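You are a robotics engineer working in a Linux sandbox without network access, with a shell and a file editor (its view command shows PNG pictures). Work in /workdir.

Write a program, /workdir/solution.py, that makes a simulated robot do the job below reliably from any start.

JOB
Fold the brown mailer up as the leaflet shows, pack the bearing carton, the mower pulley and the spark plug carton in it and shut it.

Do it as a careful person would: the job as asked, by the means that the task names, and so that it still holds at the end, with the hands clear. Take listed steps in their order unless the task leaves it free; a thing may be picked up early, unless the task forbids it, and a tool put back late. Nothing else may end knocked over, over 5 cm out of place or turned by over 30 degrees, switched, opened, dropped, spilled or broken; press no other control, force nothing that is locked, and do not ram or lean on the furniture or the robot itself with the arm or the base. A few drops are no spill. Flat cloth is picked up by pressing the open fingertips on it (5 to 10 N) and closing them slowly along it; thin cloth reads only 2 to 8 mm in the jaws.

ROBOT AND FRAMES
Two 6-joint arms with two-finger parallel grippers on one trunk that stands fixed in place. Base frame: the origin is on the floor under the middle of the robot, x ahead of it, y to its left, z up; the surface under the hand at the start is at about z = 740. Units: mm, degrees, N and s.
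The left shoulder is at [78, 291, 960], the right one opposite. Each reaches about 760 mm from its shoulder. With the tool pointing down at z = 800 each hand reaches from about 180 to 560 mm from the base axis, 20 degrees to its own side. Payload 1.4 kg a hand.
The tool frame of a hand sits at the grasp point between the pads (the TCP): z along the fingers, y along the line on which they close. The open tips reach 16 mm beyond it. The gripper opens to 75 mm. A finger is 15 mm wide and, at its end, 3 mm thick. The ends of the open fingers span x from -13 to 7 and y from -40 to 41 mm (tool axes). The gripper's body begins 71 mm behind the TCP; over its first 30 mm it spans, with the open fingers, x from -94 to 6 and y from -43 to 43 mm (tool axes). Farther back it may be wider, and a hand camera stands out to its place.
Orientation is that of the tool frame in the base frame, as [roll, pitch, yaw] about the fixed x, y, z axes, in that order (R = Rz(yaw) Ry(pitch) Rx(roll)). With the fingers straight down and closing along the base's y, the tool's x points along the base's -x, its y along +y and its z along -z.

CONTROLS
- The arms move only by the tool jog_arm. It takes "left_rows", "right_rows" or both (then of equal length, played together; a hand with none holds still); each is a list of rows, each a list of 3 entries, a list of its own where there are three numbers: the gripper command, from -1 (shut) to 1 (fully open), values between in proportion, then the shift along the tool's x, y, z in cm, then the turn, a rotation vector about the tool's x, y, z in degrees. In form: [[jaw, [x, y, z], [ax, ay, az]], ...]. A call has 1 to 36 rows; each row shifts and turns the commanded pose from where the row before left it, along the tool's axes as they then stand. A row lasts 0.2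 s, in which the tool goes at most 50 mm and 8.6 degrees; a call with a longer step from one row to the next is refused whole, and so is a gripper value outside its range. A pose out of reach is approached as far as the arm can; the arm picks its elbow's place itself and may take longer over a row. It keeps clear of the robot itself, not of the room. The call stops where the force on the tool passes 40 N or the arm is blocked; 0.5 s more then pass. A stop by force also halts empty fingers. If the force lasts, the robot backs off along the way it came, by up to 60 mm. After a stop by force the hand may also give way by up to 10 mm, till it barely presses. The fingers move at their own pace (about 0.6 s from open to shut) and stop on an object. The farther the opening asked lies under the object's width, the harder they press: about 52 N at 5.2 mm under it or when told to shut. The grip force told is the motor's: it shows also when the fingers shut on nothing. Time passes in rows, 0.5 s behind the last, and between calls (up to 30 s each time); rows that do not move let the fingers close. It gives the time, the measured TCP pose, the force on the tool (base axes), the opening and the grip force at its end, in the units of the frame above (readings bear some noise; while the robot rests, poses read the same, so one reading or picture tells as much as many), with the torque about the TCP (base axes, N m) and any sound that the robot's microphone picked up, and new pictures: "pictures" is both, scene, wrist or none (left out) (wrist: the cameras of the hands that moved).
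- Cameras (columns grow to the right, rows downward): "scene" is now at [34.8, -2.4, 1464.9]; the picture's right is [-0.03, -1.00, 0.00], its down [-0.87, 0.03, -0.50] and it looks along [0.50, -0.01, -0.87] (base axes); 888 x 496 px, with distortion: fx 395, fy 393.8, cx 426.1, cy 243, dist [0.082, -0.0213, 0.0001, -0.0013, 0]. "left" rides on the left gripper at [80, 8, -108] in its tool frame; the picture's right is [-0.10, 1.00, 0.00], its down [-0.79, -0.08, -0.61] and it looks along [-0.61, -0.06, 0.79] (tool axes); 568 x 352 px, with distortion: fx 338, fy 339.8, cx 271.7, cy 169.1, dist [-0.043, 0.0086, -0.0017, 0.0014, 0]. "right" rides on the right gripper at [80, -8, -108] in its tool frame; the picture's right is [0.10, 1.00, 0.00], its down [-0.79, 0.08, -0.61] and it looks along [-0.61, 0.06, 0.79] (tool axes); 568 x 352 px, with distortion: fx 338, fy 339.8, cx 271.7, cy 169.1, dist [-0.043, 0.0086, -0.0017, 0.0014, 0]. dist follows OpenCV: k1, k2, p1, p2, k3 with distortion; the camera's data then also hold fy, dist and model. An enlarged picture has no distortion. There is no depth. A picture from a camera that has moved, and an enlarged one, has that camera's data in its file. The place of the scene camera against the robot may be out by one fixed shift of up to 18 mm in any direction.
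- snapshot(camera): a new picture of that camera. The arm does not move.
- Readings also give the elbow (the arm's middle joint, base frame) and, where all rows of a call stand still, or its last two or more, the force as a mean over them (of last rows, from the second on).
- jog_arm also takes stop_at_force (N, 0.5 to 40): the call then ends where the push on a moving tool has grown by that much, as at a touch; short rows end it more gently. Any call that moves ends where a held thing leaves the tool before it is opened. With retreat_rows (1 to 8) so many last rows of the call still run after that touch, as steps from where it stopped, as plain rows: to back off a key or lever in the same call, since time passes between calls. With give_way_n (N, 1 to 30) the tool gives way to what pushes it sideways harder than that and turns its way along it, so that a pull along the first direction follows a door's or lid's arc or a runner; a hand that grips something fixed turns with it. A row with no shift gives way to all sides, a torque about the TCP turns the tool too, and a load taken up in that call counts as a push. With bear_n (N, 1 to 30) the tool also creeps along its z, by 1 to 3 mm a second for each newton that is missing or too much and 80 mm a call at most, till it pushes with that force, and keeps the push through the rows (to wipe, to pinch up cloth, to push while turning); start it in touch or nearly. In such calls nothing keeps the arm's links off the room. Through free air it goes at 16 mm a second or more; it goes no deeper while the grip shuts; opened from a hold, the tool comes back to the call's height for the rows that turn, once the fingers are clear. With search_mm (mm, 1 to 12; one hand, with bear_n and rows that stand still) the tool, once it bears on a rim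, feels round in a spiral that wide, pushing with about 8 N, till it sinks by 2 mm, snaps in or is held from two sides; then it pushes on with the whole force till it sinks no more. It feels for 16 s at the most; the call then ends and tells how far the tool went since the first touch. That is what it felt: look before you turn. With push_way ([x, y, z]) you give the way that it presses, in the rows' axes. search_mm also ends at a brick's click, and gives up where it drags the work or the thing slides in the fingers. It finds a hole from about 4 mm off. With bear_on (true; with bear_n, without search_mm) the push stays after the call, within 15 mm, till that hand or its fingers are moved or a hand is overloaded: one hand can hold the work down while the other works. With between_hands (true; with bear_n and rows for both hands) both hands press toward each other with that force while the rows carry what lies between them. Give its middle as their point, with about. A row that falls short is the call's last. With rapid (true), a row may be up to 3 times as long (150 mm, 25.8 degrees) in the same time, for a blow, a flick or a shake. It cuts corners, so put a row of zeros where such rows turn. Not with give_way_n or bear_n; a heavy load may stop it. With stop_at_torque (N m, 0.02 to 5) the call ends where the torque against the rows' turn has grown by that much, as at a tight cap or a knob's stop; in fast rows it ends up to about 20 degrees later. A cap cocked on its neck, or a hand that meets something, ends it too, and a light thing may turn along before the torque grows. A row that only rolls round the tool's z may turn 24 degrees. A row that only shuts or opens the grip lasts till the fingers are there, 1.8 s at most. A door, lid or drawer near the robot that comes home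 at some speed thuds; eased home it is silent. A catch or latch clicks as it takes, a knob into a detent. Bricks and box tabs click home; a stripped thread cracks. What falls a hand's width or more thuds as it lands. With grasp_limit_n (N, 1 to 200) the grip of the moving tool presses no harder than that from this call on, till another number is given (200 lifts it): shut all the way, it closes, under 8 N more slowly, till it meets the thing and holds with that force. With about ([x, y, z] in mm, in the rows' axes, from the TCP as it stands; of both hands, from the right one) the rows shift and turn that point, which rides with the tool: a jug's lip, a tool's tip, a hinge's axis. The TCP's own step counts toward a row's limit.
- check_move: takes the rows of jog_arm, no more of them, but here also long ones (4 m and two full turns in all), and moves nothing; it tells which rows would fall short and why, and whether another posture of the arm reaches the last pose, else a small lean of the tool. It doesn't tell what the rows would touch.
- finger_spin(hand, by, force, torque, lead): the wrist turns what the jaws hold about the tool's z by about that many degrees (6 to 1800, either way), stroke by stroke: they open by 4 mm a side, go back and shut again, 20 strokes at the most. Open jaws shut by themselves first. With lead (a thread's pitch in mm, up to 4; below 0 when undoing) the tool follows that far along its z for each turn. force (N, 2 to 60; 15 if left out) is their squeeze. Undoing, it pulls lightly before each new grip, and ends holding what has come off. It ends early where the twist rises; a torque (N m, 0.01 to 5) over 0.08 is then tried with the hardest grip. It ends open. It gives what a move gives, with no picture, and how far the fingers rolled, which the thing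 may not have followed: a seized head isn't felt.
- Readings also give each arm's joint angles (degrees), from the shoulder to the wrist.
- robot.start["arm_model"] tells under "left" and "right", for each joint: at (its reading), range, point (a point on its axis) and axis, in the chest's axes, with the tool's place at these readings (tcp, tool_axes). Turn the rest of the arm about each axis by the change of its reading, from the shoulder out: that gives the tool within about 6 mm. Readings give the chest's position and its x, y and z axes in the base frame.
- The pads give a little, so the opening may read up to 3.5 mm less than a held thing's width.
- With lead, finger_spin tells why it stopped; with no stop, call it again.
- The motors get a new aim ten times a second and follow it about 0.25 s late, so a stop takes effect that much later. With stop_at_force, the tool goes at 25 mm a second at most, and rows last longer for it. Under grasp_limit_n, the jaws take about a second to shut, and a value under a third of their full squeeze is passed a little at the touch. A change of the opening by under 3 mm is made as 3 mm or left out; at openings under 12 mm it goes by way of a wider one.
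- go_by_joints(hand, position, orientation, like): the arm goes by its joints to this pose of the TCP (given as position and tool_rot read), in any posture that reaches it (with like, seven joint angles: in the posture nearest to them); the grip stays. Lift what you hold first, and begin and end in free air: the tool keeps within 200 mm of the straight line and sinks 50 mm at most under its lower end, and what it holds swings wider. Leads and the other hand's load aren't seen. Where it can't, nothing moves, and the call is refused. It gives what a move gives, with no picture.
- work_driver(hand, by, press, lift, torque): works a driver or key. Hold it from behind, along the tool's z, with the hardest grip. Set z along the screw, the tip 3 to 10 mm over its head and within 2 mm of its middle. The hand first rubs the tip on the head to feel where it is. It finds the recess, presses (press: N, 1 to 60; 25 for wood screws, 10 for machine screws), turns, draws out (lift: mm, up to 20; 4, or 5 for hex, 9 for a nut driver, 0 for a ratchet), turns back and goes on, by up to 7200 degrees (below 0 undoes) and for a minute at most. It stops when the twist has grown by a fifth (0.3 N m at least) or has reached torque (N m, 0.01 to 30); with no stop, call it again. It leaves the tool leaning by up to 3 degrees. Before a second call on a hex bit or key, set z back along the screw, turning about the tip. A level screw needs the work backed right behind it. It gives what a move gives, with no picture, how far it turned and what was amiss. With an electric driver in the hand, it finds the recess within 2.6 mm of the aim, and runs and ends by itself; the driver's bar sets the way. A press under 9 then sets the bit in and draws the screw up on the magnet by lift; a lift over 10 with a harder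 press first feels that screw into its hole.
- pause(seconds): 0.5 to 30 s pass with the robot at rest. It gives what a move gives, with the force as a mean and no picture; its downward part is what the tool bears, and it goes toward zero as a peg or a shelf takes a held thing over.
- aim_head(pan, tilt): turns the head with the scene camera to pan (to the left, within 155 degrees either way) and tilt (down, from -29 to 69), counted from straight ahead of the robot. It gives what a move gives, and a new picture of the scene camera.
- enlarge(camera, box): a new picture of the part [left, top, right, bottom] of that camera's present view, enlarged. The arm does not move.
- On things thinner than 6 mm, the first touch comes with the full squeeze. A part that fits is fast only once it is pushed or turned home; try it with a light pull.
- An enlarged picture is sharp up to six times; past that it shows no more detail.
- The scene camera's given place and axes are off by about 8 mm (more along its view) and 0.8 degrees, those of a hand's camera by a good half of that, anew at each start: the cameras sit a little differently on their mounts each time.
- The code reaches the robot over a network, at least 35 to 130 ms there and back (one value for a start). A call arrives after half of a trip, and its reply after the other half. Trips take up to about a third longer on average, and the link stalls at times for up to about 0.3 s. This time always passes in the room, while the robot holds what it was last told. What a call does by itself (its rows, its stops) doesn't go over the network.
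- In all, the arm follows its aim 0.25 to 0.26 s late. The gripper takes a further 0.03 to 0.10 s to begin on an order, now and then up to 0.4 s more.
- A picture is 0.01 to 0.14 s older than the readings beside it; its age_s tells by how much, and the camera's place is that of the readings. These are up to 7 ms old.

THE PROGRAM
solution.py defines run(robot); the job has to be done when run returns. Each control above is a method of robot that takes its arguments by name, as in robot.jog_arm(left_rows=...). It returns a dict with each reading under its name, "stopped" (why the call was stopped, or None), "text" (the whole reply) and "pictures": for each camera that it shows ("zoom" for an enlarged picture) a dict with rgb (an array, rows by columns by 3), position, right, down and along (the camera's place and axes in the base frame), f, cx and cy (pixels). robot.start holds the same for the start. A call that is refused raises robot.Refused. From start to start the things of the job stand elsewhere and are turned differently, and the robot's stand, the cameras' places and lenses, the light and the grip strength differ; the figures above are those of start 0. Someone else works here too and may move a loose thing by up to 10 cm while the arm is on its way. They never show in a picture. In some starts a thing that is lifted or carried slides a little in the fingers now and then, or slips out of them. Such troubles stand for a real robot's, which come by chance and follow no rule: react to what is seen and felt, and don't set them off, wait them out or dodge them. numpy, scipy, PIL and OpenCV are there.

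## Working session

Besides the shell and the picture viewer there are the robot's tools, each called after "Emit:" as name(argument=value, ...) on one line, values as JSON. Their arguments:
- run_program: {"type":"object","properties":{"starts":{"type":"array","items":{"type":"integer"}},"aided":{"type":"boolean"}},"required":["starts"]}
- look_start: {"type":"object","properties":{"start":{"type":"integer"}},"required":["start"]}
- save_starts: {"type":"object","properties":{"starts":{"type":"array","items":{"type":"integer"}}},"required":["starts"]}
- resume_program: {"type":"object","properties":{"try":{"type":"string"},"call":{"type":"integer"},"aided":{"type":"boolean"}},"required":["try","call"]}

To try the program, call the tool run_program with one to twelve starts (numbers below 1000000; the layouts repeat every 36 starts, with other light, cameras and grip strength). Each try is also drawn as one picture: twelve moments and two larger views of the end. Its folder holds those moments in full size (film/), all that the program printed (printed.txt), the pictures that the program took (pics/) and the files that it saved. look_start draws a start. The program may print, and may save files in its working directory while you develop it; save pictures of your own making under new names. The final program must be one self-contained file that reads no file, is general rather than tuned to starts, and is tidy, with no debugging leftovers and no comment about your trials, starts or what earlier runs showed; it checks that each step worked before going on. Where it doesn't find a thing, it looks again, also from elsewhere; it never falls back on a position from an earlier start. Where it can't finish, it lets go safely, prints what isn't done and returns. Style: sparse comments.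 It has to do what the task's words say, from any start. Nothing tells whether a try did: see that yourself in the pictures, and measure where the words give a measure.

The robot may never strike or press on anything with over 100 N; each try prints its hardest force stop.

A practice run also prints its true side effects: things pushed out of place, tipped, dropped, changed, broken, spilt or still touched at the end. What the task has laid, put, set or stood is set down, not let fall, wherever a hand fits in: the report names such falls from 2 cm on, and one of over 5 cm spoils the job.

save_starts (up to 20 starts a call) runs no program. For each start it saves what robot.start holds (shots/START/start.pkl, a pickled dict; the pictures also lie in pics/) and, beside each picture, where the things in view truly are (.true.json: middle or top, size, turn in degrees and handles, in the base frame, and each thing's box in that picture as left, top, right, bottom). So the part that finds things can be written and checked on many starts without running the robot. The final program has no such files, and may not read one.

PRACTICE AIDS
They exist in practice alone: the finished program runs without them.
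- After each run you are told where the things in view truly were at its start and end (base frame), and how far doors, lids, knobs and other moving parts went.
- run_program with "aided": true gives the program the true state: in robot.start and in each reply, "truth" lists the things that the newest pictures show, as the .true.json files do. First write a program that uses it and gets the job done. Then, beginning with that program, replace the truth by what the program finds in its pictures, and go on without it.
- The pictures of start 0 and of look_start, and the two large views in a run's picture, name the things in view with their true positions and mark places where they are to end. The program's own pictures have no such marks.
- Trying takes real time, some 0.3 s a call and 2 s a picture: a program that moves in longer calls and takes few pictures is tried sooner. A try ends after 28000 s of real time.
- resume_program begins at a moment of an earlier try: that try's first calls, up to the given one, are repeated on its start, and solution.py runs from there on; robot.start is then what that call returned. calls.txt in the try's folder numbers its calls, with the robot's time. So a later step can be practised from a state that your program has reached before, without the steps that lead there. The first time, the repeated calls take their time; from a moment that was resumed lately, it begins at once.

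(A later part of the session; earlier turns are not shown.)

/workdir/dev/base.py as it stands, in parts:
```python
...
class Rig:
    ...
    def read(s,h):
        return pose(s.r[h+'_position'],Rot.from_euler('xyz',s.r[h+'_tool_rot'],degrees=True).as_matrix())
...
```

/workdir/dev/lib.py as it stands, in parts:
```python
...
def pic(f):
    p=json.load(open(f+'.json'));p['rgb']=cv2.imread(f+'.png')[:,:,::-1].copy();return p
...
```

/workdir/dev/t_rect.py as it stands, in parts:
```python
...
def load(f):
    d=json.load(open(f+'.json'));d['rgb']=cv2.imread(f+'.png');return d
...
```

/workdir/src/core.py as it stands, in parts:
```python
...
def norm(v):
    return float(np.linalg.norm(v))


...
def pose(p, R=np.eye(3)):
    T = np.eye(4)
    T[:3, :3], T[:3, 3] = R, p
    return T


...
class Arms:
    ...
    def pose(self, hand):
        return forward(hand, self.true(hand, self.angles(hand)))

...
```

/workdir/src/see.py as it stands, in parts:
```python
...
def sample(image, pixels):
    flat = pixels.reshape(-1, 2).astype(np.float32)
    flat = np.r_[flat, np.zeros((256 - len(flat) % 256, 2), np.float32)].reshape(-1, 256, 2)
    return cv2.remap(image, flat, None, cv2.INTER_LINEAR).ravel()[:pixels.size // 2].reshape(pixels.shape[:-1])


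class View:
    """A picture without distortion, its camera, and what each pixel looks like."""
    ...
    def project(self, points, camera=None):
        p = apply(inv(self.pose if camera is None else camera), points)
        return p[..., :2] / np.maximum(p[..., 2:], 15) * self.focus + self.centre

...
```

```bash
cd /workdir; cat dev/base.py; echo ------j2; cat src/old/j2.py; echo ------j3; cat src/old/j3.py; echo ------j6; cat src/old/j6.py
```

```text
import pickle,re
LOG=[]
SIDES=('left','right')
np.set_printoptions(precision=1,suppress=True,linewidth=200)
def lerp(A,B,t):
    return pose(A[:3,3]+t*(B[:3,3]-A[:3,3]),A[:3,:3]@rotv(t*rvec(A[:3,:3].T@B[:3,:3])))
class Rig:
    def __init__(s,robot):
        s.robot=robot;s.r=robot.start
        s.cmd={h:s.read(h) for h in SIDES};s.jaw={h:s.r[h+'_grip_width']/37.5-1 for h in SIDES}
        s.cmd.update({h:np.array(T) for h,T in globals().get('CMD',{}).items()})
    def read(s,h):
        return pose(s.r[h+'_position'],Rot.from_euler('xyz',s.r[h+'_tool_rot'],degrees=True).as_matrix())
    def call(s,name,**k):
        s.r={**s.r,**getattr(s.robot,name)(**k)}
        x=[l for l in s.r['text'].split('\n') if l and not l.startswith(('left_','right_','clock','chest','head pan')) and 'cx and cy' not in l and 'joints allow' not in l and l!='taken' and not l.startswith('stops so far')]
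        if x:print('   >>',' | '.join(x))
        if name in('jog_arm','pause'):LOG.append((dict(s.cmd),{k:v for k,v in s.r.items() if k not in('pictures','text')}));pickle.dump(LOG,open('log.pkl','wb'))
        return s.r
    def play(s,paths,**k):
        n=max(len(p) for p in paths.values());first={h:(s.cmd[h],s.jaw[h]) for h in paths}
        for i in range(0,n,36):
            a={}
            for h,p in paths.items():
                p=p+[p[-1]]*(n-len(p));rows=[]
                for T,j in p[i:i+36]:
                    D=inv(s.cmd[h])@T;rows.append([float(j),(D[:3,3]/10).tolist(),rvec(D[:3,:3]).tolist()]);s.cmd[h]=T;s.jaw[h]=j
                a[h+'_rows']=rows
            kk=dict(k)
            if i+36<n:kk.pop('pictures',None)
            s.call('jog_arm',**a,**kk)
            if s.r['stopped'] and 'left the tool' in s.r['stopped']:
                k0=i+int(re.search(r'row (\d+)',s.r['stopped'])[1])-1;rest={}
                for h,p in paths.items():
                    s.cmd[h]=s.read(h);q=p[min(k0,len(p)-1):]
                    rest[h]=(s.line(h,[q[0][0]],q[0][1],20),q[1:])
                for h in SIDES:
                    if h not in paths:C=s.cmd[h];s.cmd[h]=s.read(h);rest[h]=(s.line(h,[C],None,20),[])
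                m=max(len(a) for a,b in rest.values())
                return s.play({h:a+[a[-1]]*(m-len(a))+b for h,(a,b) in rest.items()},**k)
            if s.r['stopped'] or 'out of reach' in s.r['text']:
                print('STOP',s.r['stopped'])
                m=re.search(r'can: rows? (\d+)',s.r['text'])
                for h,p in paths.items():
                    if m and not s.r['stopped']:
                        k=i+int(m[1])-1;k-=(h+' hand out of reach') in s.r['text']
                        s.cmd[h],s.jaw[h]=p[min(k,len(p)-1)] if k>=0 else first[h]
                    else:s.cmd[h]=s.read(h)
                if s.r['stopped']:s.cmd={h:s.read(h) for h in SIDES}
                break
        return s.r
    def line(s,h,Ts,jaw=None,mm=35,deg=8,start=None):
        A=s.cmd[h] if start is None else start;out=[];jaw=s.jaw[h] if jaw is None else jaw
        for B in Ts:
            n=max(1,int(np.ceil(max(np.linalg.norm(B[:3,3]-A[:3,3])/mm,np.linalg.norm(rvec(A[:3,:3].T@B[:3,:3]))/deg))))
            out+=[(lerp(A,B,(i+1)/n),jaw) for i in range(n)];A=B
        return out
    def go(s,left=None,right=None,jaw=None,mm=35,deg=8,**k):
        P={}
        for h,T in zip(SIDES,(left,right)):
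            if T is not None:P[h]=s.line(h,T if isinstance(T,list) else [T],jaw,mm,deg)
        return s.play(P,**k)
    def show(s,tag='',hs=SIDES):
        for h in hs:
            T=s.read(h);C=s.cmd[h]
            print(tag,h[0],'t%.1f'%s.r['clock'],'p',T[:3,3],'err',T[:3,3]-C[:3,3],rvec(T[:3,:3]@C[:3,:3].T),'F',np.array(s.r[h+'_ft_force']),'w',s.r[h+'_grip_width'])
------j2
FRONT = np.array([0.0, -1, 0])
def leaning(lean, tilt):
    return np.array([-sind(lean) * cosd(tilt), sind(tilt), -cosd(lean) * cosd(tilt)])
def finger(u, v, w, lean=0.0, tilt=25.0, offset=0.0):
    return tool([u, v, w], leaning(lean, tilt), FRONT, offset)
HOME=on_table(380,0,-90)
def park(g,hands=HANDS,via={}):
    g.travel({h:via.get(h,[])+[HOME@sided(h,finger(265,-40,170,15,15))] for h in hands})
def look(g):
    g.call('snapshot',camera='scene');return true_pose(),{'back':90,**true_folds()}
def item(g,name,u):
    M,_=look(g);t=TRUE[name];c=np.array(t['centre'][:2]);h='left' if c[1]>0 else 'right'
    wide=30 if 'spark' in name else 54;tilt=27 if u==0 else 15
    def P(a,z):
        d=np.array([cosd(a),sind(a),0]);return tool([*c,TABLE+z],d*sind(tilt)-[0,0,cosd(tilt)],-d)
    cand=[t['yaw']+k for k in((0,180) if 'spark' in name else (0,90,180,270) if 'carton' in name else range(0,360,15))]
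    a=max(cand,key=lambda a:margin(h,P(a,5))-abs(wrap(a))/10)
    g.travel({h:[P(a,130),P(a,45)]},min(75,wide+24))
    g.move({h:P(a,5)},mm=8);g.grip([h],rows=6,grasp_limit_n=12);g.note('got',h[0],0)
    def D(w,uu=u,v=4):return M@sided(h,finger(uu,v-7,w,0,27) if u==0 else tool([uu,v,w],leaning(15,9),np.array([1.,0,0])))
    g.move({h:P(a,100)},mm=20);g.travel({h:[D(110,260,-25),D(110,u,-25),D(95)]});g.note('over',h[0])
    g.move({h:D(25)},mm=15);g.move({h:D(8)},mm=6)
    if u:u-=18;g.move({h:D(7,u)},mm=6)
    g.grip([h],wide+8);g.note('put',h[0],0);g.move({h:[D(90,u),D(110,u,-25)]},mm=20,grasp_limit_n=200);park(g,[h])
    M,_=look(g);print(name,apply(inv(M),TRUE[name]['centre']))
def edgewise(name,F,u,h,f,w=1.5):
    return place(name,F)@tool([u,h,w],[-cosd(f),-sind(f),0],np.array([sind(f),-cosd(f),0]))
def endwise(name,F,u,v,f,w=1.5):
    return place(name,F)@tool([u,v,w],[-sind(f),-cosd(f),0],np.array([cosd(f),-sind(f),0]))
def pinch(g,Ts,k=30,d=45):
    g.travel({h:[up(30)@T@back(d+20),T@back(d)] for h,T in Ts.items()},k)
    g.move(Ts,mm=12);g.grip(Ts,rows=4)
def leave(g,hs,k=30,d=50):
    g.grip(hs,k);g.move({h:g.aim[h]@back(d) for h in hs},mm=15)
def forked(a,r):
    n=3+r*sind(a);k=np.interp(a,[120,145],[58,n+2]);return r*cosd(a),n-k/2,k
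def tuck(g):
    M,F=look(g);F={'back':F['back'],'lid':F['lid']}
    L=lambda l:M@sided('left',edgewise('lid',{**F,'lid':l},84,178,14))
    H=lambda l:loaded('left',L(l),[0,0,-3])
    pinch(g,{'left':L(F['lid'])},30,80);g.note('L','l')
    g.move({'left':H(-8)},deg=3);N,F2=look(g)
    G=lambda a:N@endwise('tuck',{**F2,'tuck':a},40,283,48)
    g.travel({'right':[G(0)@back(90),G(0)@back(62)]},44);g.move({'right':G(0)},mm=12);g.grip(['right'],rows=4);g.note('R','lr')
    g.move({'right':[G(a) for a in np.linspace(6,104,13)]});g.note('turned','lr');g.wait(5)
    g.move({'right':[G(a) for a in np.linspace(96,54,6)]});leave(g,['right'],30,70);park(g,['right'])
    g.move({'left':H(20)},deg=3);g.note('set','l');N,F2=look(g)
    def P(a,f,dz=0):
        x,n,k=forked(a,36);T=N@endwise('lid',F2,30,263+x,18,n)@back(dz)
        return loaded('right',T,-(N@place('lid',F2))[:3,1]*f),k
    t=F2['tuck'];T,j=P(t,0,25);g.travel({'right':[up(30)@T,T]},j);g.note('above','r')
    force=lambda a:np.interp(a,[t,95,135,170],[2,10,10,0])
    g.play({'right':g.line('right',P(t,2)[0],j,8)+[P(a,force(a)) for a in np.linspace(t,120,12)]},pictures='both');g.note('120','lr')
    g.play({'right':[P(a,force(a)) for a in np.linspace(124,175,12)]+[(P(175,0)[0],0)]*3},pictures='both');g.note('sq','lr')
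    g.wait(6)
    g.play({'right':[P(a,0) for a in np.linspace(170,90,10)]});g.move({'right':P(90,0,50)[0]},mm=20);park(g,['right'])
    g.move({'left':L(6)},deg=3);leave(g,['left'],30,85);g.note('tuck done')
def wings(g):
    M,F=look(g);F={'back':F['back'],'lid':F['lid']}
    G=lambda h,a:M@sided(h,edgewise('right wing',{**F,'right wing':a},122,195,14))
    pinch(g,{h:G(h,0) for h in HANDS},40,45);g.note('pinch','lr')
    g.move({h:[G(h,a) for a in np.linspace(6,98,13)] for h in HANDS});g.note('turned','lr');g.wait(10)
    g.move({h:[G(h,a) for a in np.linspace(90,54,6)] for h in HANDS});leave(g,HANDS,26,50);g.note('set')
def squeeze(g):
    M,F=look(g);t=min(F[h+' wing'] for h in HANDS)
    def P(h,a,f,dz=0,l=F['lid'],d=0):
        x,n,k=forked(a,35);T=M@sided(h,edgewise('lid',{**F,'lid':l},97+x,200,14,n)@back(dz))
        return loaded(h,T,M[:3,0]*(f if h=='left' else -f)+[0,0,-d]),k
    force=lambda a:np.interp(a,[t,95,135,170],[2,7.5,7.5,0])
    g.travel({h:P(h,t,0,40)[0] for h in HANDS},58);g.note('beside','lr')
    g.play({h:g.line(h,P(h,t,2)[0],None,8)+[P(h,a,force(a)) for a in np.linspace(t,120,12)] for h in HANDS},pictures='both');g.note('120','lr')
    g.play({h:[P(h,a,force(a)) for a in np.linspace(124,175,12)]+[(P(h,175,0)[0],0)]*3 for h in HANDS},pictures='both');g.note('sq','lr')
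    if min(g.width(h) for h in HANDS)<4:raise Failed
    g.play({h:[(P(h,175,0,0,l,2.5)[0],0) for l in np.linspace(F['lid'],55,12)] for h in HANDS},pictures='both');g.note('tilted','lr')
    g.wait(6)
    g.play({h:[(P(h,175,0,0,l)[0],0) for l in np.linspace(51,33,4)]+[P(h,a,0,0,33) for a in np.linspace(170,90,10)] for h in HANDS})
    g.move({h:[P(h,90,0,45,33)[0],up(60)@P(h,90,0,60,33)[0]] for h in HANDS},mm=15);park(g);g.note('wings done')
def shut(g):
    M,F=look(g);h='right'
    def A(l,f,k=34,dz=0,b=38):
        b=min(b,l+2)
        # rear fingertip on the lid, 28 mm from the ridge
        T=M@place('lid',{**F,'lid':l})@tool([0,263-28,0],[-.3,-cosd(b),sind(b)],np.array([1.,0,0]),-k/2)
        return loaded(h,T@back(dz),[0,0,-f],TIP-[0,k/2,0]),k
    l=F['lid'];g.travel({h:[up(50)@A(l,0,34,45)[0],A(l,0,34,35)[0]]},34);g.note('ridge','r')
    g.play({h:g.line(h,A(l,2)[0],None,8)+[A(a,5) for a in np.linspace(l,55,8)]},pictures='both');g.note('55','r')
    for a in(62,68,74):g.play({h:[A(a-3,5,31),A(a,5,31)]},pictures='both');g.note(str(a),'r')
    g.play({h:[A(a,6,k,0,b) for a,k,b in np.linspace((75,34,42),(84,60,85),8)]},pictures='both');g.note('84','r')
    g.play({h:[A(a,f,60,0,b) for a,f,b in np.linspace((85,6,85),(90,14,90),6)]},pictures='both');g.note('pressed','r')
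    g.move({h:[A(90,0,60,0,90)[0],A(90,0,60,70,90)[0]]},mm=10);park(g,[h]);g.wait(3);g.note('end')
def run(robot):
    g=Arms(robot);g.note('start');squeeze(g);shut(g)
------j3
FRONT = np.array([0.0, -1, 0])
def leaning(lean, tilt):
    return np.array([-sind(lean) * cosd(tilt), sind(tilt), -cosd(lean) * cosd(tilt)])
def finger(u, v, w, lean=0.0, tilt=25.0, offset=0.0):
    return tool([u, v, w], leaning(lean, tilt), FRONT, offset)
HOME=on_table(380,0,-90)
def park(g,hands=HANDS,via={}):
    g.travel({h:via.get(h,[])+[HOME@sided(h,finger(265,-40,170,15,15))] for h in hands})
def look(g):
    g.call('snapshot',camera='scene');return true_pose(),{'back':90,**true_folds()}
def item(g,name,u):
    M,_=look(g);t=TRUE[name];c=np.array(t['centre'][:2]);h='left' if c[1]>0 else 'right'
    wide=30 if 'spark' in name else 54;tilt=27 if u==0 else 15
    def P(a,z):
        d=np.array([cosd(a),sind(a),0]);return tool([*c,TABLE+z],d*sind(tilt)-[0,0,cosd(tilt)],-d)
    cand=[t['yaw']+k for k in((0,180) if 'spark' in name else (0,90,180,270) if 'carton' in name else range(0,360,15))]
    a=max(cand,key=lambda a:margin(h,P(a,5))-abs(wrap(a))/10)
    g.travel({h:[P(a,130),P(a,45)]},min(75,wide+24))
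    g.move({h:P(a,5)},mm=8);g.grip([h],rows=6,grasp_limit_n=12);g.note('got',h[0],0)
    def D(w,uu=u,v=4):return M@sided(h,finger(uu,v-7,w,0,27) if u==0 else tool([uu,v,w],leaning(15,9),np.array([1.,0,0])))
    g.move({h:P(a,100)},mm=20);g.travel({h:[D(110,260,-25),D(110,u,-25),D(95)]});g.note('over',h[0])
    g.move({h:D(25)},mm=15);g.move({h:D(8)},mm=6)
    if u:u-=18;g.move({h:D(7,u)},mm=6)
    g.grip([h],wide+8);g.note('put',h[0],0);g.move({h:[D(90,u),D(110,u,-25)]},mm=20,grasp_limit_n=200);park(g,[h])
    M,_=look(g);print(name,apply(inv(M),TRUE[name]['centre']))
def edgewise(name,F,u,h,f,w=1.5):
    return place(name,F)@tool([u,h,w],[-cosd(f),-sind(f),0],np.array([sind(f),-cosd(f),0]))
def endwise(name,F,u,v,f,w=1.5):
    return place(name,F)@tool([u,v,w],[-sind(f),-cosd(f),0],np.array([cosd(f),-sind(f),0]))
def pinch(g,Ts,k=30,d=45):
    g.travel({h:[up(30)@T@back(d+20),T@back(d)] for h,T in Ts.items()},k)
    g.move(Ts,mm=12);g.grip(Ts,rows=4)
def leave(g,hs,k=30,d=50):
    g.grip(hs,k);g.move({h:g.aim[h]@back(d) for h in hs},mm=15)
def forked(a,r):
    n=3+r*sind(a);k=np.interp(a,[120,145],[58,n+2]);return r*cosd(a),n-k/2,k
def tuck(g):
    M,F=look(g);F={'back':F['back'],'lid':F['lid']}
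    L=lambda l:M@sided('left',edgewise('lid',{**F,'lid':l},84,178,14))
    H=lambda l:loaded('left',L(l),[0,0,-3])
    pinch(g,{'left':L(F['lid'])},30,80);g.note('L','l')
    g.move({'left':H(-8)},deg=3);N,F2=look(g)
    G=lambda a:N@endwise('tuck',{**F2,'tuck':a},40,283,48)
    g.travel({'right':[G(0)@back(90),G(0)@back(62)]},44);g.move({'right':G(0)},mm=12);g.grip(['right'],rows=4);g.note('R','lr')
    g.move({'right':[G(a) for a in np.linspace(6,104,13)]});g.note('turned','lr');g.wait(5)
    g.move({'right':[G(a) for a in np.linspace(96,54,6)]});leave(g,['right'],30,70);park(g,['right'])
    g.move({'left':H(20)},deg=3);g.note('set','l');N,F2=look(g)
    def P(a,f,dz=0):
        x,n,k=forked(a,36);T=N@endwise('lid',F2,30,263+x,18,n)@back(dz)
        return loaded('right',T,-(N@place('lid',F2))[:3,1]*f),k
    t=F2['tuck'];T,j=P(t,0,25);g.travel({'right':[up(30)@T,T]},j);g.note('above','r')
    force=lambda a:np.interp(a,[t,95,135,170],[2,10,10,0])
    g.play({'right':g.line('right',P(t,2)[0],j,8)+[P(a,force(a)) for a in np.linspace(t,120,12)]},pictures='both');g.note('120','lr')
    g.play({'right':[P(a,force(a)) for a in np.linspace(124,175,12)]+[(P(175,0)[0],0)]*3},pictures='both');g.note('sq','lr')
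    g.wait(6)
    g.play({'right':[P(a,0) for a in np.linspace(170,90,10)]});g.move({'right':P(90,0,50)[0]},mm=20);park(g,['right'])
    g.move({'left':L(6)},deg=3);leave(g,['left'],30,85);g.note('tuck done')
def wings(g):
    M,F=look(g);F={'back':F['back'],'lid':F['lid']}
    G=lambda h,a:M@sided(h,edgewise('right wing',{**F,'right wing':a},122,195,14))
    pinch(g,{h:G(h,0) for h in HANDS},40,45);g.note('pinch','lr')
    g.move({h:[G(h,a) for a in np.linspace(6,98,13)] for h in HANDS});g.note('turned','lr');g.wait(10)
    g.move({h:[G(h,a) for a in np.linspace(90,54,6)] for h in HANDS});leave(g,HANDS,26,50);g.note('set')
def squeeze(g):
    M,F=look(g);t=min(F[h+' wing'] for h in HANDS)
    def P(h,a,f,dz=0,l=F['lid'],d=0):
        x,n,k=forked(a,35);T=M@sided(h,edgewise('lid',{**F,'lid':l},97+x,200,14,n)@back(dz))
        return loaded(h,T,M[:3,0]*(f if h=='left' else -f)+[0,0,-d]),k
    force=lambda a:np.interp(a,[t,95,135,170],[2,7.5,7.5,0])
    g.travel({h:P(h,t,0,40)[0] for h in HANDS},58);g.note('beside','lr')
    g.play({h:g.line(h,P(h,t,2)[0],None,8)+[P(h,a,force(a)) for a in np.linspace(t,120,12)] for h in HANDS},pictures='both');g.note('120','lr')
    g.play({h:[P(h,a,force(a)) for a in np.linspace(124,175,12)]+[(P(h,175,0)[0],0)]*3 for h in HANDS},pictures='both');g.note('sq','lr')
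    if min(g.width(h) for h in HANDS)<4:raise Failed
    g.play({h:[(P(h,175,0,0,l,2.5)[0],0) for l in np.linspace(F['lid'],36,8)] for h in HANDS});g.note('tilted','lr')
    g.wait(6);h='right'
    g.play({h:[P(h,a,0,0,36) for a in np.linspace(170,90,10)]})
    g.move({h:[P(h,90,0,45,36)[0],up(60)@P(h,90,0,60,36)[0]]},mm=15);g.note('R free','l')
    shut(g,lambda l:P('left',175,0,0,l,1)[0])
def shut(g,held):
    M,F=look(g);h='right';l0=F['lid'];t=F['tuck']
    def B(a,f,dz=0):
        k=np.interp(a,[100,114],[60,46]);p=apply(place('tuck',{**F,'tuck':a}),[15,263+38,0])
        T=M@tool(p,[-.3,0,-1],np.array([1.,0,0]),k/2)@back(dz)
        return loaded(h,T,M[:3,:3]@[0,f*np.interp(a,[55,100,114],[0,.4,.2]),-f],TIP+[0,k/2,0]),k
    g.travel({h:[up(50)@B(t,0,45)[0],B(t,0,30)[0]]},60);g.note('ridge','lr')
    g.play({h:g.line(h,B(t,1)[0],None,8)+[B(a,np.interp(a,[t,95,114],[1,11,10])) for a in np.linspace(t,114,14)]},pictures='both');g.note('114','lr')
    def A(l,f,k=44,dz=0,b=35):
        T=M@place('lid',{**F,'lid':l})@tool([15,263-38,0],[-.3,-cosd(b),sind(b)],np.array([1.,0,0]),-k/2)
        return loaded(h,T@back(dz),[0,0,-f],TIP-[0,k/2,0]),k
    g.play({h:[A(a,8) for a in np.linspace(l0,55,8)],'left':[(held(a),0) for a in np.linspace(36,53,8)]},pictures='both');g.note('55','lr')
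    g.play({h:[A(a,7) for a in np.linspace(56,68,6)],'left':[(held(a),0) for a in np.linspace(54,66,6)]},pictures='both');g.note('68','lr')
    g.play({h:[A(68,4)]});g.grip(['left'],14);g.move({'left':held(66)@back(70)},mm=12);g.note('L out','r')
    g.play({h:[A(a,5,k,0,b) for a,k,b in np.linspace((69,44,40),(80,66,80),8)]},pictures='both');g.note('80','r')
    g.play({h:[A(a,f,66,0,b) for a,f,b in np.linspace((82,6,82),(90,14,90),6)]},pictures='both');g.note('pressed','r')
    g.move({h:[A(90,0,66,0,90)[0],A(90,0,66,70,90)[0]]},mm=10);g.note('off');park(g,HANDS,{'left':[up(60)@g.aim['left']]});g.wait(10);g.note('end')
def run(robot):
    g=Arms(robot);g.jaws['left']=0;M,F=look(g)
    g.move({'left':M@sided('left',edgewise('lid',{**F,'lid':2},84,178,14))},deg=3);leave(g,['left'],30,85);g.note('tuck done')
    wings(g);squeeze(g)
------j6
FRONT = np.array([0.0, -1, 0])
def leaning(lean, tilt):
    return np.array([-sind(lean) * cosd(tilt), sind(tilt), -cosd(lean) * cosd(tilt)])
def finger(u, v, w, lean=0.0, tilt=25.0, offset=0.0):
    return tool([u, v, w], leaning(lean, tilt), FRONT, offset)
HOME=on_table(380,0,-90)
def park(g,hands=HANDS,via={}):
    g.travel({h:via.get(h,[])+[HOME@sided(h,finger(265,-40,170,15,15))] for h in hands})
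def look(g):
    g.call('snapshot',camera='scene');return true_pose(),{'back':90,**true_folds()}
def item(g,name,u):
    M,_=look(g);t=TRUE[name];c=np.array(t['centre'][:2]);h='left' if c[1]>0 else 'right'
    wide=30 if 'spark' in name else 54;tilt=27 if u==0 else 15
    def P(a,z):
        d=np.array([cosd(a),sind(a),0]);return tool([*c,TABLE+z],d*sind(tilt)-[0,0,cosd(tilt)],-d)
    cand=[t['yaw']+k for k in((0,180) if 'spark' in name else (0,90,180,270) if 'carton' in name else range(0,360,15))]
    a=max(cand,key=lambda a:margin(h,P(a,5))-abs(wrap(a))/10)
    g.travel({h:[P(a,130),P(a,45)]},min(75,wide+24))
    g.move({h:P(a,5)},mm=8);g.grip([h],rows=6,grasp_limit_n=12);g.note('got',h[0],0)
    def D(w,uu=u,v=4):return M@sided(h,finger(uu,v-7,w,0,27) if u==0 else tool([uu,v,w],leaning(15,9),np.array([1.,0,0])))
    g.move({h:P(a,100)},mm=20);g.travel({h:[D(110,260,-25),D(110,u,-25),D(95)]});g.note('over',h[0])
    g.move({h:D(25)},mm=15);g.move({h:D(8)},mm=6)
    if u:u-=18;g.move({h:D(7,u)},mm=6)
    g.grip([h],wide+8);g.note('put',h[0],0);g.move({h:[D(90,u),D(110,u,-25)]},mm=20,grasp_limit_n=200);park(g,[h])
    M,_=look(g);print(name,apply(inv(M),TRUE[name]['centre']))
def edgewise(name,F,u,h,f,w=1.5):
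    return place(name,F)@tool([u,h,w],[-cosd(f),-sind(f),0],np.array([sind(f),-cosd(f),0]))
def endwise(name,F,u,v,f,w=1.5):
    return place(name,F)@tool([u,v,w],[-sind(f),-cosd(f),0],np.array([cosd(f),-sind(f),0]))
def pinch(g,Ts,k=30,d=45):
    g.travel({h:[up(30)@T@back(d+20),T@back(d)] for h,T in Ts.items()},k)
    g.move(Ts,mm=12);g.grip(Ts,rows=4)
def leave(g,hs,k=30,d=50):
    g.grip(hs,k);g.move({h:g.aim[h]@back(d) for h in hs},mm=15)
def forked(a,r):
    n=3+r*sind(a);k=np.interp(a,[120,145],[58,n+2]);return r*cosd(a),n-k/2,k
def tuck(g):
    M,F=look(g);F={'back':F['back'],'lid':F['lid']}
    L=lambda l:M@sided('left',edgewise('lid',{**F,'lid':l},84,178,14))
    H=lambda l:loaded('left',L(l),[0,0,-3])
    pinch(g,{'left':L(F['lid'])},30,80);g.note('L','l')
    g.move({'left':H(-8)},deg=3);N,F2=look(g)
    G=lambda a:N@endwise('tuck',{**F2,'tuck':a},40,283,48)
    g.travel({'right':[G(0)@back(90),G(0)@back(62)]},44);g.move({'right':G(0)},mm=12);g.grip(['right'],rows=4);g.note('R','lr')
    g.move({'right':[G(a) for a in np.linspace(6,104,13)]});g.note('turned','lr');g.wait(5)
    g.move({'right':[G(a) for a in np.linspace(96,54,6)]});leave(g,['right'],30,70);park(g,['right'])
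    g.move({'left':H(20)},deg=3);g.note('set','l');N,F2=look(g)
    def P(a,f,dz=0):
        x,n,k=forked(a,36);T=N@endwise('lid',F2,30,263+x,18,n)@back(dz)
        return loaded('right',T,-(N@place('lid',F2))[:3,1]*f),k
    t=F2['tuck'];T,j=P(t,0,25);g.travel({'right':[up(30)@T,T]},j);g.note('above','r')
    force=lambda a:np.interp(a,[t,95,135,170],[2,10,10,0])
    g.play({'right':g.line('right',P(t,2)[0],j,8)+[P(a,force(a)) for a in np.linspace(t,120,12)]},pictures='both');g.note('120','lr')
    g.play({'right':[P(a,force(a)) for a in np.linspace(124,175,12)]+[(P(175,0)[0],0)]*3},pictures='both');g.note('sq','lr')
    g.wait(6)
    g.play({'right':[P(a,0) for a in np.linspace(170,90,10)]});g.move({'right':P(90,0,50)[0]},mm=20);park(g,['right'])
    g.move({'left':L(6)},deg=3);leave(g,['left'],30,85);g.note('tuck done')
def wings(g):
    M,F=look(g);F={'back':F['back'],'lid':F['lid']}
    G=lambda h,a:M@sided(h,edgewise('right wing',{**F,'right wing':a},122,195,14))
    pinch(g,{h:G(h,0) for h in HANDS},40,45);g.note('pinch','lr')
    g.move({h:[G(h,a) for a in np.linspace(6,98,13)] for h in HANDS});g.note('turned','lr');g.wait(10)
    g.move({h:[G(h,a) for a in np.linspace(90,54,6)] for h in HANDS});leave(g,HANDS,26,50);g.note('set')

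def run(robot):
    g=Arms(robot);g.aim=dict(AIM0);g.jaws={'left':0,'right':58};h='right'
    def eye():
        g.call('snapshot',camera='right');return look(g)
    M,F=eye();l0=F['lid'];t=F['tuck'];base=g.pose('left');hinge=apply(M,[0,66.5,68])
    def both(l,a,f,dz=0,lid=3):
        Q=M@place('tuck',{**F,'lid':l,'tuck':a});p=apply(Q,[10,263+40,0]);force=Q[:3,2]*f
        T=tool(p,M[:3,:3]@[-.3,.42,-.9],M[:3,0],37.5)@back(dz)
        U=about(hinge,rotv(M[:3,0]*(l-l0)))@base
        return {h:(loaded(h,T,force,TIP+[0,37.5,0]),75),'left':(loaded('left',U,-force*[1,1,.8]-[0,0,lid],apply(inv(U),p)),0)}
    def go(steps,**k):g.play({s:[x[s] for x in steps] for s in HANDS},**k)
    g.move({'left':[both(l,t,0)['left'][0] for l in np.linspace(l0,52,6)]});g.note('low','l')
    g.travel({h:[up(50)@both(54,t,0,45)[h][0],both(54,t,0,25)[h][0]]},75);g.note('ridge','lr')
    go([both(54,t,0,d) for d in(16,8,0)]+[both(54,a,np.interp(a,[t,95],[1,9])) for a in np.linspace(t,100,12)],pictures='both');g.note('100','lr')
    a=100
    for i in range(4):
        _,G=eye()
        if G['tuck']>109:break
        b=a+min(20,113-G['tuck']);go([both(54,x,9) for x in np.linspace(a,b,4)]);a=b;g.note('push %d'%a,'lr')
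    for x,y in((54,62),(63,69)):
        go([both(l,a,9) for l in np.linspace(x,y,5)],pictures='both');g.note(str(y),'lr')
    go([both(69,a,f) for f in(7,5,3,1,0)]+[both(69,a-25,0,0),both(69,a-25,0,50)],pictures='both');g.note('in','lr')
    M,G=eye()
    def A(l,f,dz=0):
        T=M@finger(*apply(place('lid',{**F,'lid':l}),[20,263-22,0]),15,5)@back(dz)
        return loaded(h,T,[0,0,-f]),0
    l=G['lid'];g.travel({h:[A(l,0,40)[0],A(l,0,20)[0]]},0);g.move({h:A(l,2)[0]},mm=7);g.note('on','lr')
    g.grip(['left'],14);g.move({'left':g.pose('left')@back(70)},mm=12);g.note('L out','r')
    g.play({h:[A(a,5) for a in np.linspace(l,88,8)]},pictures='both');g.note('88','r')
    g.play({h:[A(90,f) for f in (6,9,12,15)]},pictures='both');g.note('pressed','r')
    g.move({h:[A(90,0)[0],A(90,0,70)[0]]},mm=10);g.note('off');park(g,HANDS,{'left':[up(60)@g.aim['left']]});g.wait(30);g.note('end');g.wait(30);g.note('end')
```

```bash
cd /workdir; cat dev/lib.py dev/cl.py dev/mont.py; ls runs | tail -12; ls runs/056_start1 runs/056_start1/pics
```

```text
import pickle,sys,json
for f in('core','card','see'):exec(open(f'/workdir/src/{f}.py').read())
np.set_printoptions(precision=1,suppress=True,linewidth=200)
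def cal(s,run='055'):
    shots,am,TRUE=pickle.load(open(f'/workdir/runs/{run}_start{s}/cal.pkl','rb'))
    for n,p,r in shots:p['rgb']=cv2.imdecode(p['rgb'],1)
    return shots,am,TRUE
def pic(f):
    p=json.load(open(f+'.json'));p['rgb']=cv2.imread(f+'.png')[:,:,::-1].copy();return p
def over(v,rings,c=(255,0,255)):
    im=v.rgb.copy()
    for r in rings:
        for p in r:
            if 0<=p[0]<im.shape[1]-1 and 0<=p[1]<im.shape[0]-1:im[int(p[1]+.5),int(p[0]+.5)]=c
    return im
def sheet(ims,cols,w=None,name='m'):
    h0,w0=ims[0].shape[:2];w=w or w0;ims=[cv2.resize(i,(w,h0*w//w0),interpolation=cv2.INTER_AREA if w<w0 else cv2.INTER_CUBIC) for i in ims]
    while len(ims)%cols:ims.append(np.zeros_like(ims[0]))
    cv2.imwrite(f'/workdir/pics/{name}.png',np.vstack([np.hstack(ims[i:i+cols]) for i in range(0,len(ims),cols)])[:,:,::-1])
def reading(r,h):return pose(r[h+'_position'],Rotation.from_euler('xyz',r[h+'_tool_rot'],degrees=True).as_matrix())
exec(open('/workdir/dev/lib.py').read())
from scipy.spatial import cKDTree
def boxpts(x0,x1,y0,y1,z0,z1,st=7):
    g=[np.linspace(a,b,max(2,int(abs(b-a)/st)+2)) for a,b in((x0,x1),(y0,y1),(z0,z1))]
    return np.stack(np.meshgrid(*g),-1).reshape(-1,3)
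def ball(c,r):
    k=np.arange(70)+.5;z=1-2*k/70;a=k*2.39996;s=np.sqrt(1-z*z);return c+r*np.c_[s*np.cos(a),s*np.sin(a),z]
def links(h,q):
    s=1 if h=='left' else -1;R=rz(-s*q[0]);p=np.array([60,300*s,960.0])+R@[20,0,0];P=[p]
    for turn,link in((q[1],[0,0,264]),(q[2]-90,[245,0,60]),(q[3],[74,0,0])):R=R@ry(turn);p=p+R@link;P.append(p)
    return P
def hand(h,T,k):
    w=k/2;o={}
    for s,n in((1,'f+'),(-1,'f-')):
        P=[]
        for d in list(range(0,30,3))+list(range(30,88,6)):
            x0=np.interp(d,[0,30,70,87],[-1,-31,-70,-94]);t=np.interp(d,[0,30,70,87],[3,9,27,20])
            P+=[[x,s*(w+y),16-d] for x in np.linspace(x0,7,int((7-x0)/5)+2) for y in (0,t*np.interp(x,[x0,x0+.5*(7-x0),7],[.5,1,1]))]
        o[n]=np.array(P)
    o['body']=boxpts(-94,6,-45,45,-101,-68,10)
    o['motor']=np.array([[-44+30*cosd(a),30*sind(a),z] for a in range(0,360,30) for z in range(-170,-100,10)])
    sg=1 if h=='left' else -1
    o['cam']=np.vstack([boxpts(72,100,sg*8-13,sg*8+13,-134,-102),boxpts(0,80,-9,9,-115,-97)])
    o={k:apply(T,v) for k,v in o.items()};P=links(h,joints(h,T))
    o['wrist']=np.vstack([ball(P[3],48),ball(P[2],48)]);o['arm']=np.vstack([ball(p,38) for p in np.linspace(P[2],P[1],6)[1:]])
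    return o
def polydist(poly,Q):
    A=np.array(poly,float);B=np.roll(A,-1,0);E=B-A;d=Q[:,None,:2]-A
    t=np.clip((d*E).sum(2)/(E*E).sum(1),0,1);e=np.linalg.norm(d-t[...,None]*E,axis=2).min(1)
    y=Q[:,1:2];cr=((A[:,1]>y)!=(B[:,1]>y))&(Q[:,:1]<A[:,0]+(y-A[:,1])*E[:,0]/np.where(E[:,1]==0,1e-9,E[:,1]))
    e=np.where(cr.sum(1)%2==1,0,e)
    return np.hypot(e,Q[:,2]-1.5)-1.5
def short(n):return ''.join(w[0] for w in n.split()) if ' ' in n else n
def check(tag,M,ang,lim=10,skip=(),**hs):
    out=[];H={}
    for h,(T,j) in hs.items():
        T=M@T;H[h]=P=hand(h,T,j);q=joints(h,T);mm=np.minimum(q-LOW,HIGH-q);s=[]
        for part,X in P.items():
            Y=apply(inv(M),X)
            if Y[:,2].min()<lim:s.append('%s/table %.0f'%(part,Y[:,2].min()))
            for n in PANELS:
                Q=place(n,ang)
                if (Q[2,2]>.999 and abs(Q[2,3])<1) or(part[0]=='f' and any(k in n for k in skip)):continue
                d=polydist(PANELS[n][3],apply(inv(Q),Y)).min()
                if d<lim:s.append('%s/%s %.0f'%(part,short(n),d))
            c=np.linalg.norm(np.maximum(0,np.c_[X[:,0]-155,X[:,2]-895]),axis=1).min()
            if c<25 and part!='arm':s.append('%s/CHEST %.0f'%(part,c))
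        out.append('%s m%.0f(q%d) %s'%(h[0].upper(),mm.min(),mm.argmin()+1,', '.join(s)))
    if len(H)==2:
        d=cKDTree(np.vstack(list(H['left'].values()))).query(np.vstack(list(H['right'].values())))[0].min()
        out.append('arms %.0f'%d)
    print(tag,' | '.join(out))
FRONT=np.array([0.0,-1,0])
def leaning(lean,tilt):return np.array([-sind(lean)*cosd(tilt),sind(tilt),-cosd(lean)*cosd(tilt)])
def finger(u,v,w,lean=0.0,tilt=25.0,offset=0.0):return tool([u,v,w],leaning(lean,tilt),FRONT,offset)
def EG(s,th,ph,f,y=0,u=139,h=38):
    w='back' if s>0 else 'front';n='right '+w+' ear'
    return place(n,{w:th,n:ph})@tool([u,s*(66.5+h),1.5],[-cosd(f),-s*sind(f),0],np.array([s*sind(f),-cosd(f),0]),y)
#!/usr/bin/env python3
# usage: mont.py cols width files...  -> pics/m.png
import sys,os
from PIL import Image,ImageDraw
c=int(sys.argv[1]);W=int(sys.argv[2]);fs=sys.argv[3:]
ims=[Image.open(f).convert('RGB') for f in fs]
ims=[i.resize((W,int(i.height*W/i.width)),Image.LANCZOS) for i in ims]
rows=[ims[i:i+c] for i in range(0,len(ims),c)];H=[max(i.height for i in r) for r in rows]
M=Image.new('RGB',(W*c,sum(H)));d=ImageDraw.Draw(M);k=0
for a,r in enumerate(rows):
    for b,i in enumerate(r):
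        M.paste(i,(b*W,sum(H[:a])));d.text((b*W+3,sum(H[:a])+2),os.path.basename(fs[k])[:-4],fill=(0,255,255));k+=1
M.save('/workdir/pics/m.png')
053_start7
054_start7
055_start0
055_start2
055_start5
055_start7
056_start1
056_start12
056_start13
056_start3
056_start6
056_start8
runs/056_start1:
calls.txt
film
film.png
log.pkl
pics
printed.txt
solution.py

runs/056_start1/pics:
000_left.json
000_left.png
000_right.json
000_right.png
000_scene.json
000_scene.png
002_scene.json
002_scene.png
003_zoom.json
003_zoom.png
005_scene.json
005_scene.png
006_zoom.json
006_zoom.png
008_scene.json
008_scene.png
009_zoom.json
009_zoom.png
011_left.json
011_left.png
012_right.json
012_right.png
015_left.json
015_left.png
016_right.json
016_right.png
018_left.json
018_left.png
019_right.json
019_right.png
021_left.json
021_left.png
022_right.json
022_right.png
025_left.json
025_left.png
026_right.json
026_right.png
028_left.json
028_left.png
029_right.json
029_right.png
032_left.json
032_left.png
033_right.json
033_right.png
036_zoom.json
036_zoom.png
037_zoom.json
037_zoom.png
```

```bash
cd /workdir; F=""; for s in 1 3 6 8 12 13; do F="$F $(ls runs/056_start$s/pics/*zoom.png | tail -1)"; done; echo $F; python3 dev/mont.py 2 800 $F; python3 -c "
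from PIL import Image
print(Image.open('runs/056_start1/pics/037_zoom.png').size)"; cat runs/056_start1/printed.txt; cat runs/056_start1/pics/037_zoom.json
```

```text
runs/056_start1/pics/037_zoom.png runs/056_start3/pics/037_zoom.png runs/056_start6/pics/030_zoom.png runs/056_start8/pics/030_zoom.png runs/056_start12/pics/030_zoom.png runs/056_start13/pics/031_zoom.png
(888, 498)
cal 0.62 [-0.7 -0.5  0.4 -0.5 -2.   1.8] [ 0.5 -1.   0.7 -0.8  1.4 -0.9] [ 3.6 -1.1 11.9] [ 0.1 -0.3 -0.2]
  saw err -0.9,4.4,0.7 1.00
cal #33 31s (429,109,0,107/0)
{"position": [43.7, -0.0, 1473.7], "right": [-0.0005, -1.0, 0.0], "down": [-0.8098, 0.0004, -0.5866], "along": [0.5866, -0.0003, -0.8098], "f": 526.9, "cx": 443.4, "cy": 161.6, "age_s": 0.035}
```

View /workdir/pics/m.png

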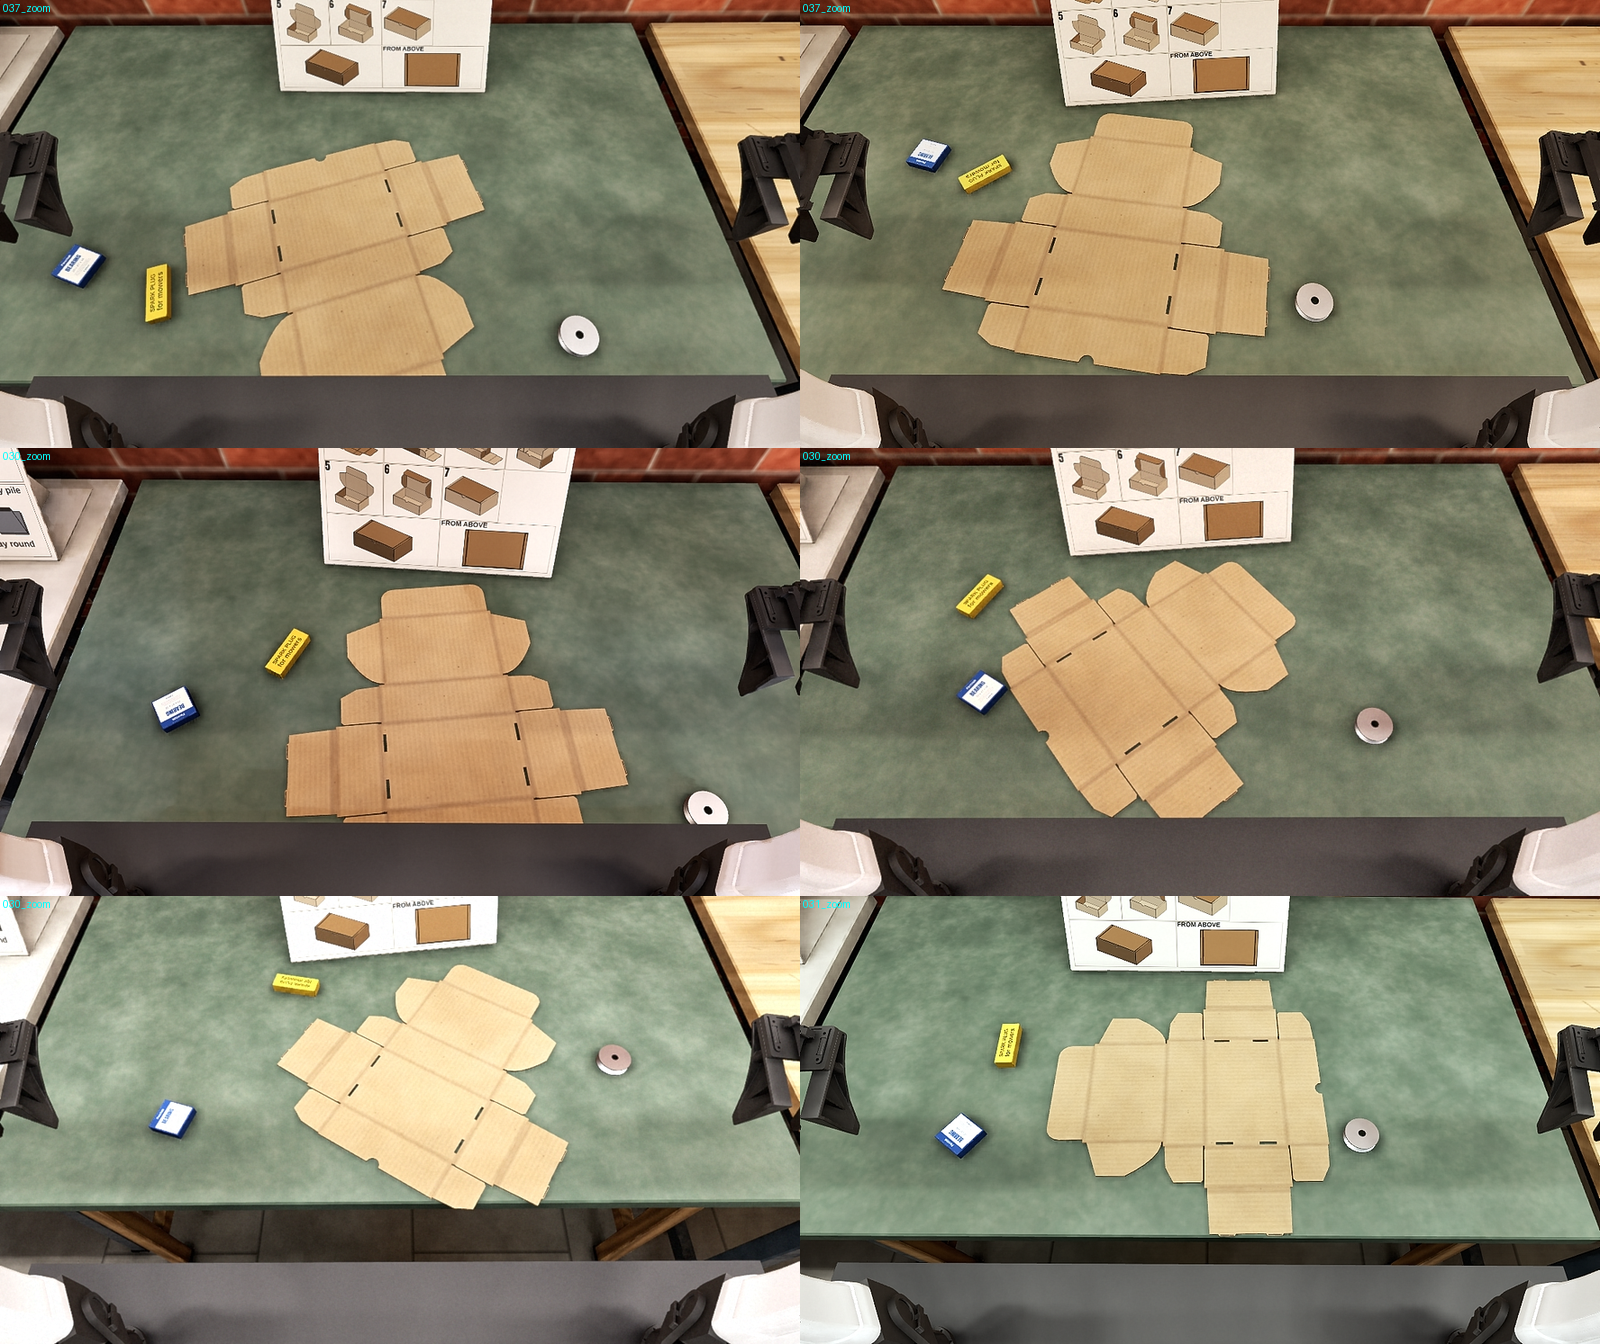

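```bash
cd /workdir; cat > dev/i1.py <<'E'
exec(open('/workdir/dev/lib.py').read())
import glob
np.set_printoptions(precision=2)
for s in (1,3,6,8,12,13):
    f=sorted(glob.glob(f'/workdir/runs/056_start{s}/pics/*zoom.png'))[-1][:-4]
    LOG,ST=pickle.load(open(f'/workdir/runs/056_start{s}/log.pkl','rb'));st=pickle.loads(list(ST.values())[-1])
    v=View(pic(f));v.pose=v.pose@st['fix'];T=LOG[-1]['truth']
    print(s,[ (n,t['centre'],t.get('size'),t.get('yaw')) for n,t in T.items() if 'leaf' in n or 'card' in n or 'sheet' in n])
    for n,r in(('spark plug carton',10),('bearing carton',24),('mower pulley',22)):
        t=T[n];g=np.random.uniform(-r,r,(600,2));g=g[np.linalg.norm(g,axis=1)<r]
        P=np.c_[g+t['centre'][:2],np.full(len(g),756)];px=v.project(P)
        print('  ',n[:6],*[np.percentile(sample(m,px),[10,50,90]) for m in(v.red,v.yellow,v.light)],'t%.2f c%.2f'%(sample(v.table,px).mean(),sample(v.card,px).mean()))
print(list(T))
E
python3 dev/i1.py
```

```text
1 []
   spark  [0.18 0.2  0.23] [0.71 0.77 0.92] [0.25 0.47 0.58] t0.05 c0.00
   bearin [-0.19  0.03  0.1 ] [-0.6  -0.24 -0.15] [-0.32  0.42  0.69] t0.17 c0.00
   mower  [0.09 0.1  0.11] [-0.18 -0.18 -0.17] [0.45 0.61 0.64] t0.18 c0.00
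3 []
   spark  [0.07 0.1  0.14] [0.49 0.63 0.78] [0.27 0.44 0.56] t0.68 c0.00
   bearin [-0.05  0.02  0.03] [-0.35 -0.24 -0.19] [-0.12  0.61  0.64] t0.09 c0.00
   mower  [0.09 0.1  0.11] [-0.19 -0.18 -0.1 ] [-0.2   0.43  0.46] t0.21 c0.00
6 []
   spark  [0.16 0.18 0.26] [0.65 0.81 1.04] [0.29 0.59 0.68] t0.14 c0.00
   bearin [-0.04  0.05  0.07] [-0.38 -0.16 -0.13] [0.11 0.78 0.82] t0.34 c0.00
   mower  [0.05 0.1  0.11] [-0.15 -0.15 -0.  ] [-0.19  0.75  0.78] t0.47 c0.00
8 []
   spark  [0.11 0.14 0.2 ] [0.58 0.77 1.01] [0.31 0.49 0.59] t0.37 c0.00
   bearin [-0.16  0.04  0.07] [-0.58 -0.22 -0.15] [-0.37  0.61  0.7 ] t0.18 c0.00
   mower  [0.18 0.22 0.24] [-0.14 -0.13 -0.11] [-0.    0.24  0.33] t0.02 c0.00
12 []
   spark  [0.1  0.12 0.15] [0.63 0.7  0.85] [0.22 0.35 0.4 ] t0.57 c0.00
   bearin [-0.02  0.09  0.09] [-0.3  -0.16 -0.15] [0.1  0.42 0.43] t0.25 c0.00
   mower  [0.07 0.23 0.26] [-0.11 -0.1  -0.02] [-0.28  0.07  0.16] t0.15 c0.00
13 []
   spark  [0.11 0.15 0.2 ] [0.41 0.61 0.76] [0.11 0.38 0.5 ] t0.36 c0.02
   bearin [-0.3   0.06  0.13] [-0.7  -0.22 -0.17] [-0.49  0.33  0.52] t0.10 c0.00
   mower  [0.16 0.17 0.19] [-0.14 -0.13 -0.12] [0.16 0.23 0.29] t0.11 c0.00
['brown mailer', 'bearing carton', 'inside', 'mower pulley', 'spark plug carton', 'left front ear', 'tuck flap', 'left lid wing', 'front wall', 'lid', 'left wall top', 'left inner wall', 'left outer wall', 'left back ear', 'back wall', 'right lid wing', 'right front ear', 'right outer wall', 'right back ear']
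```

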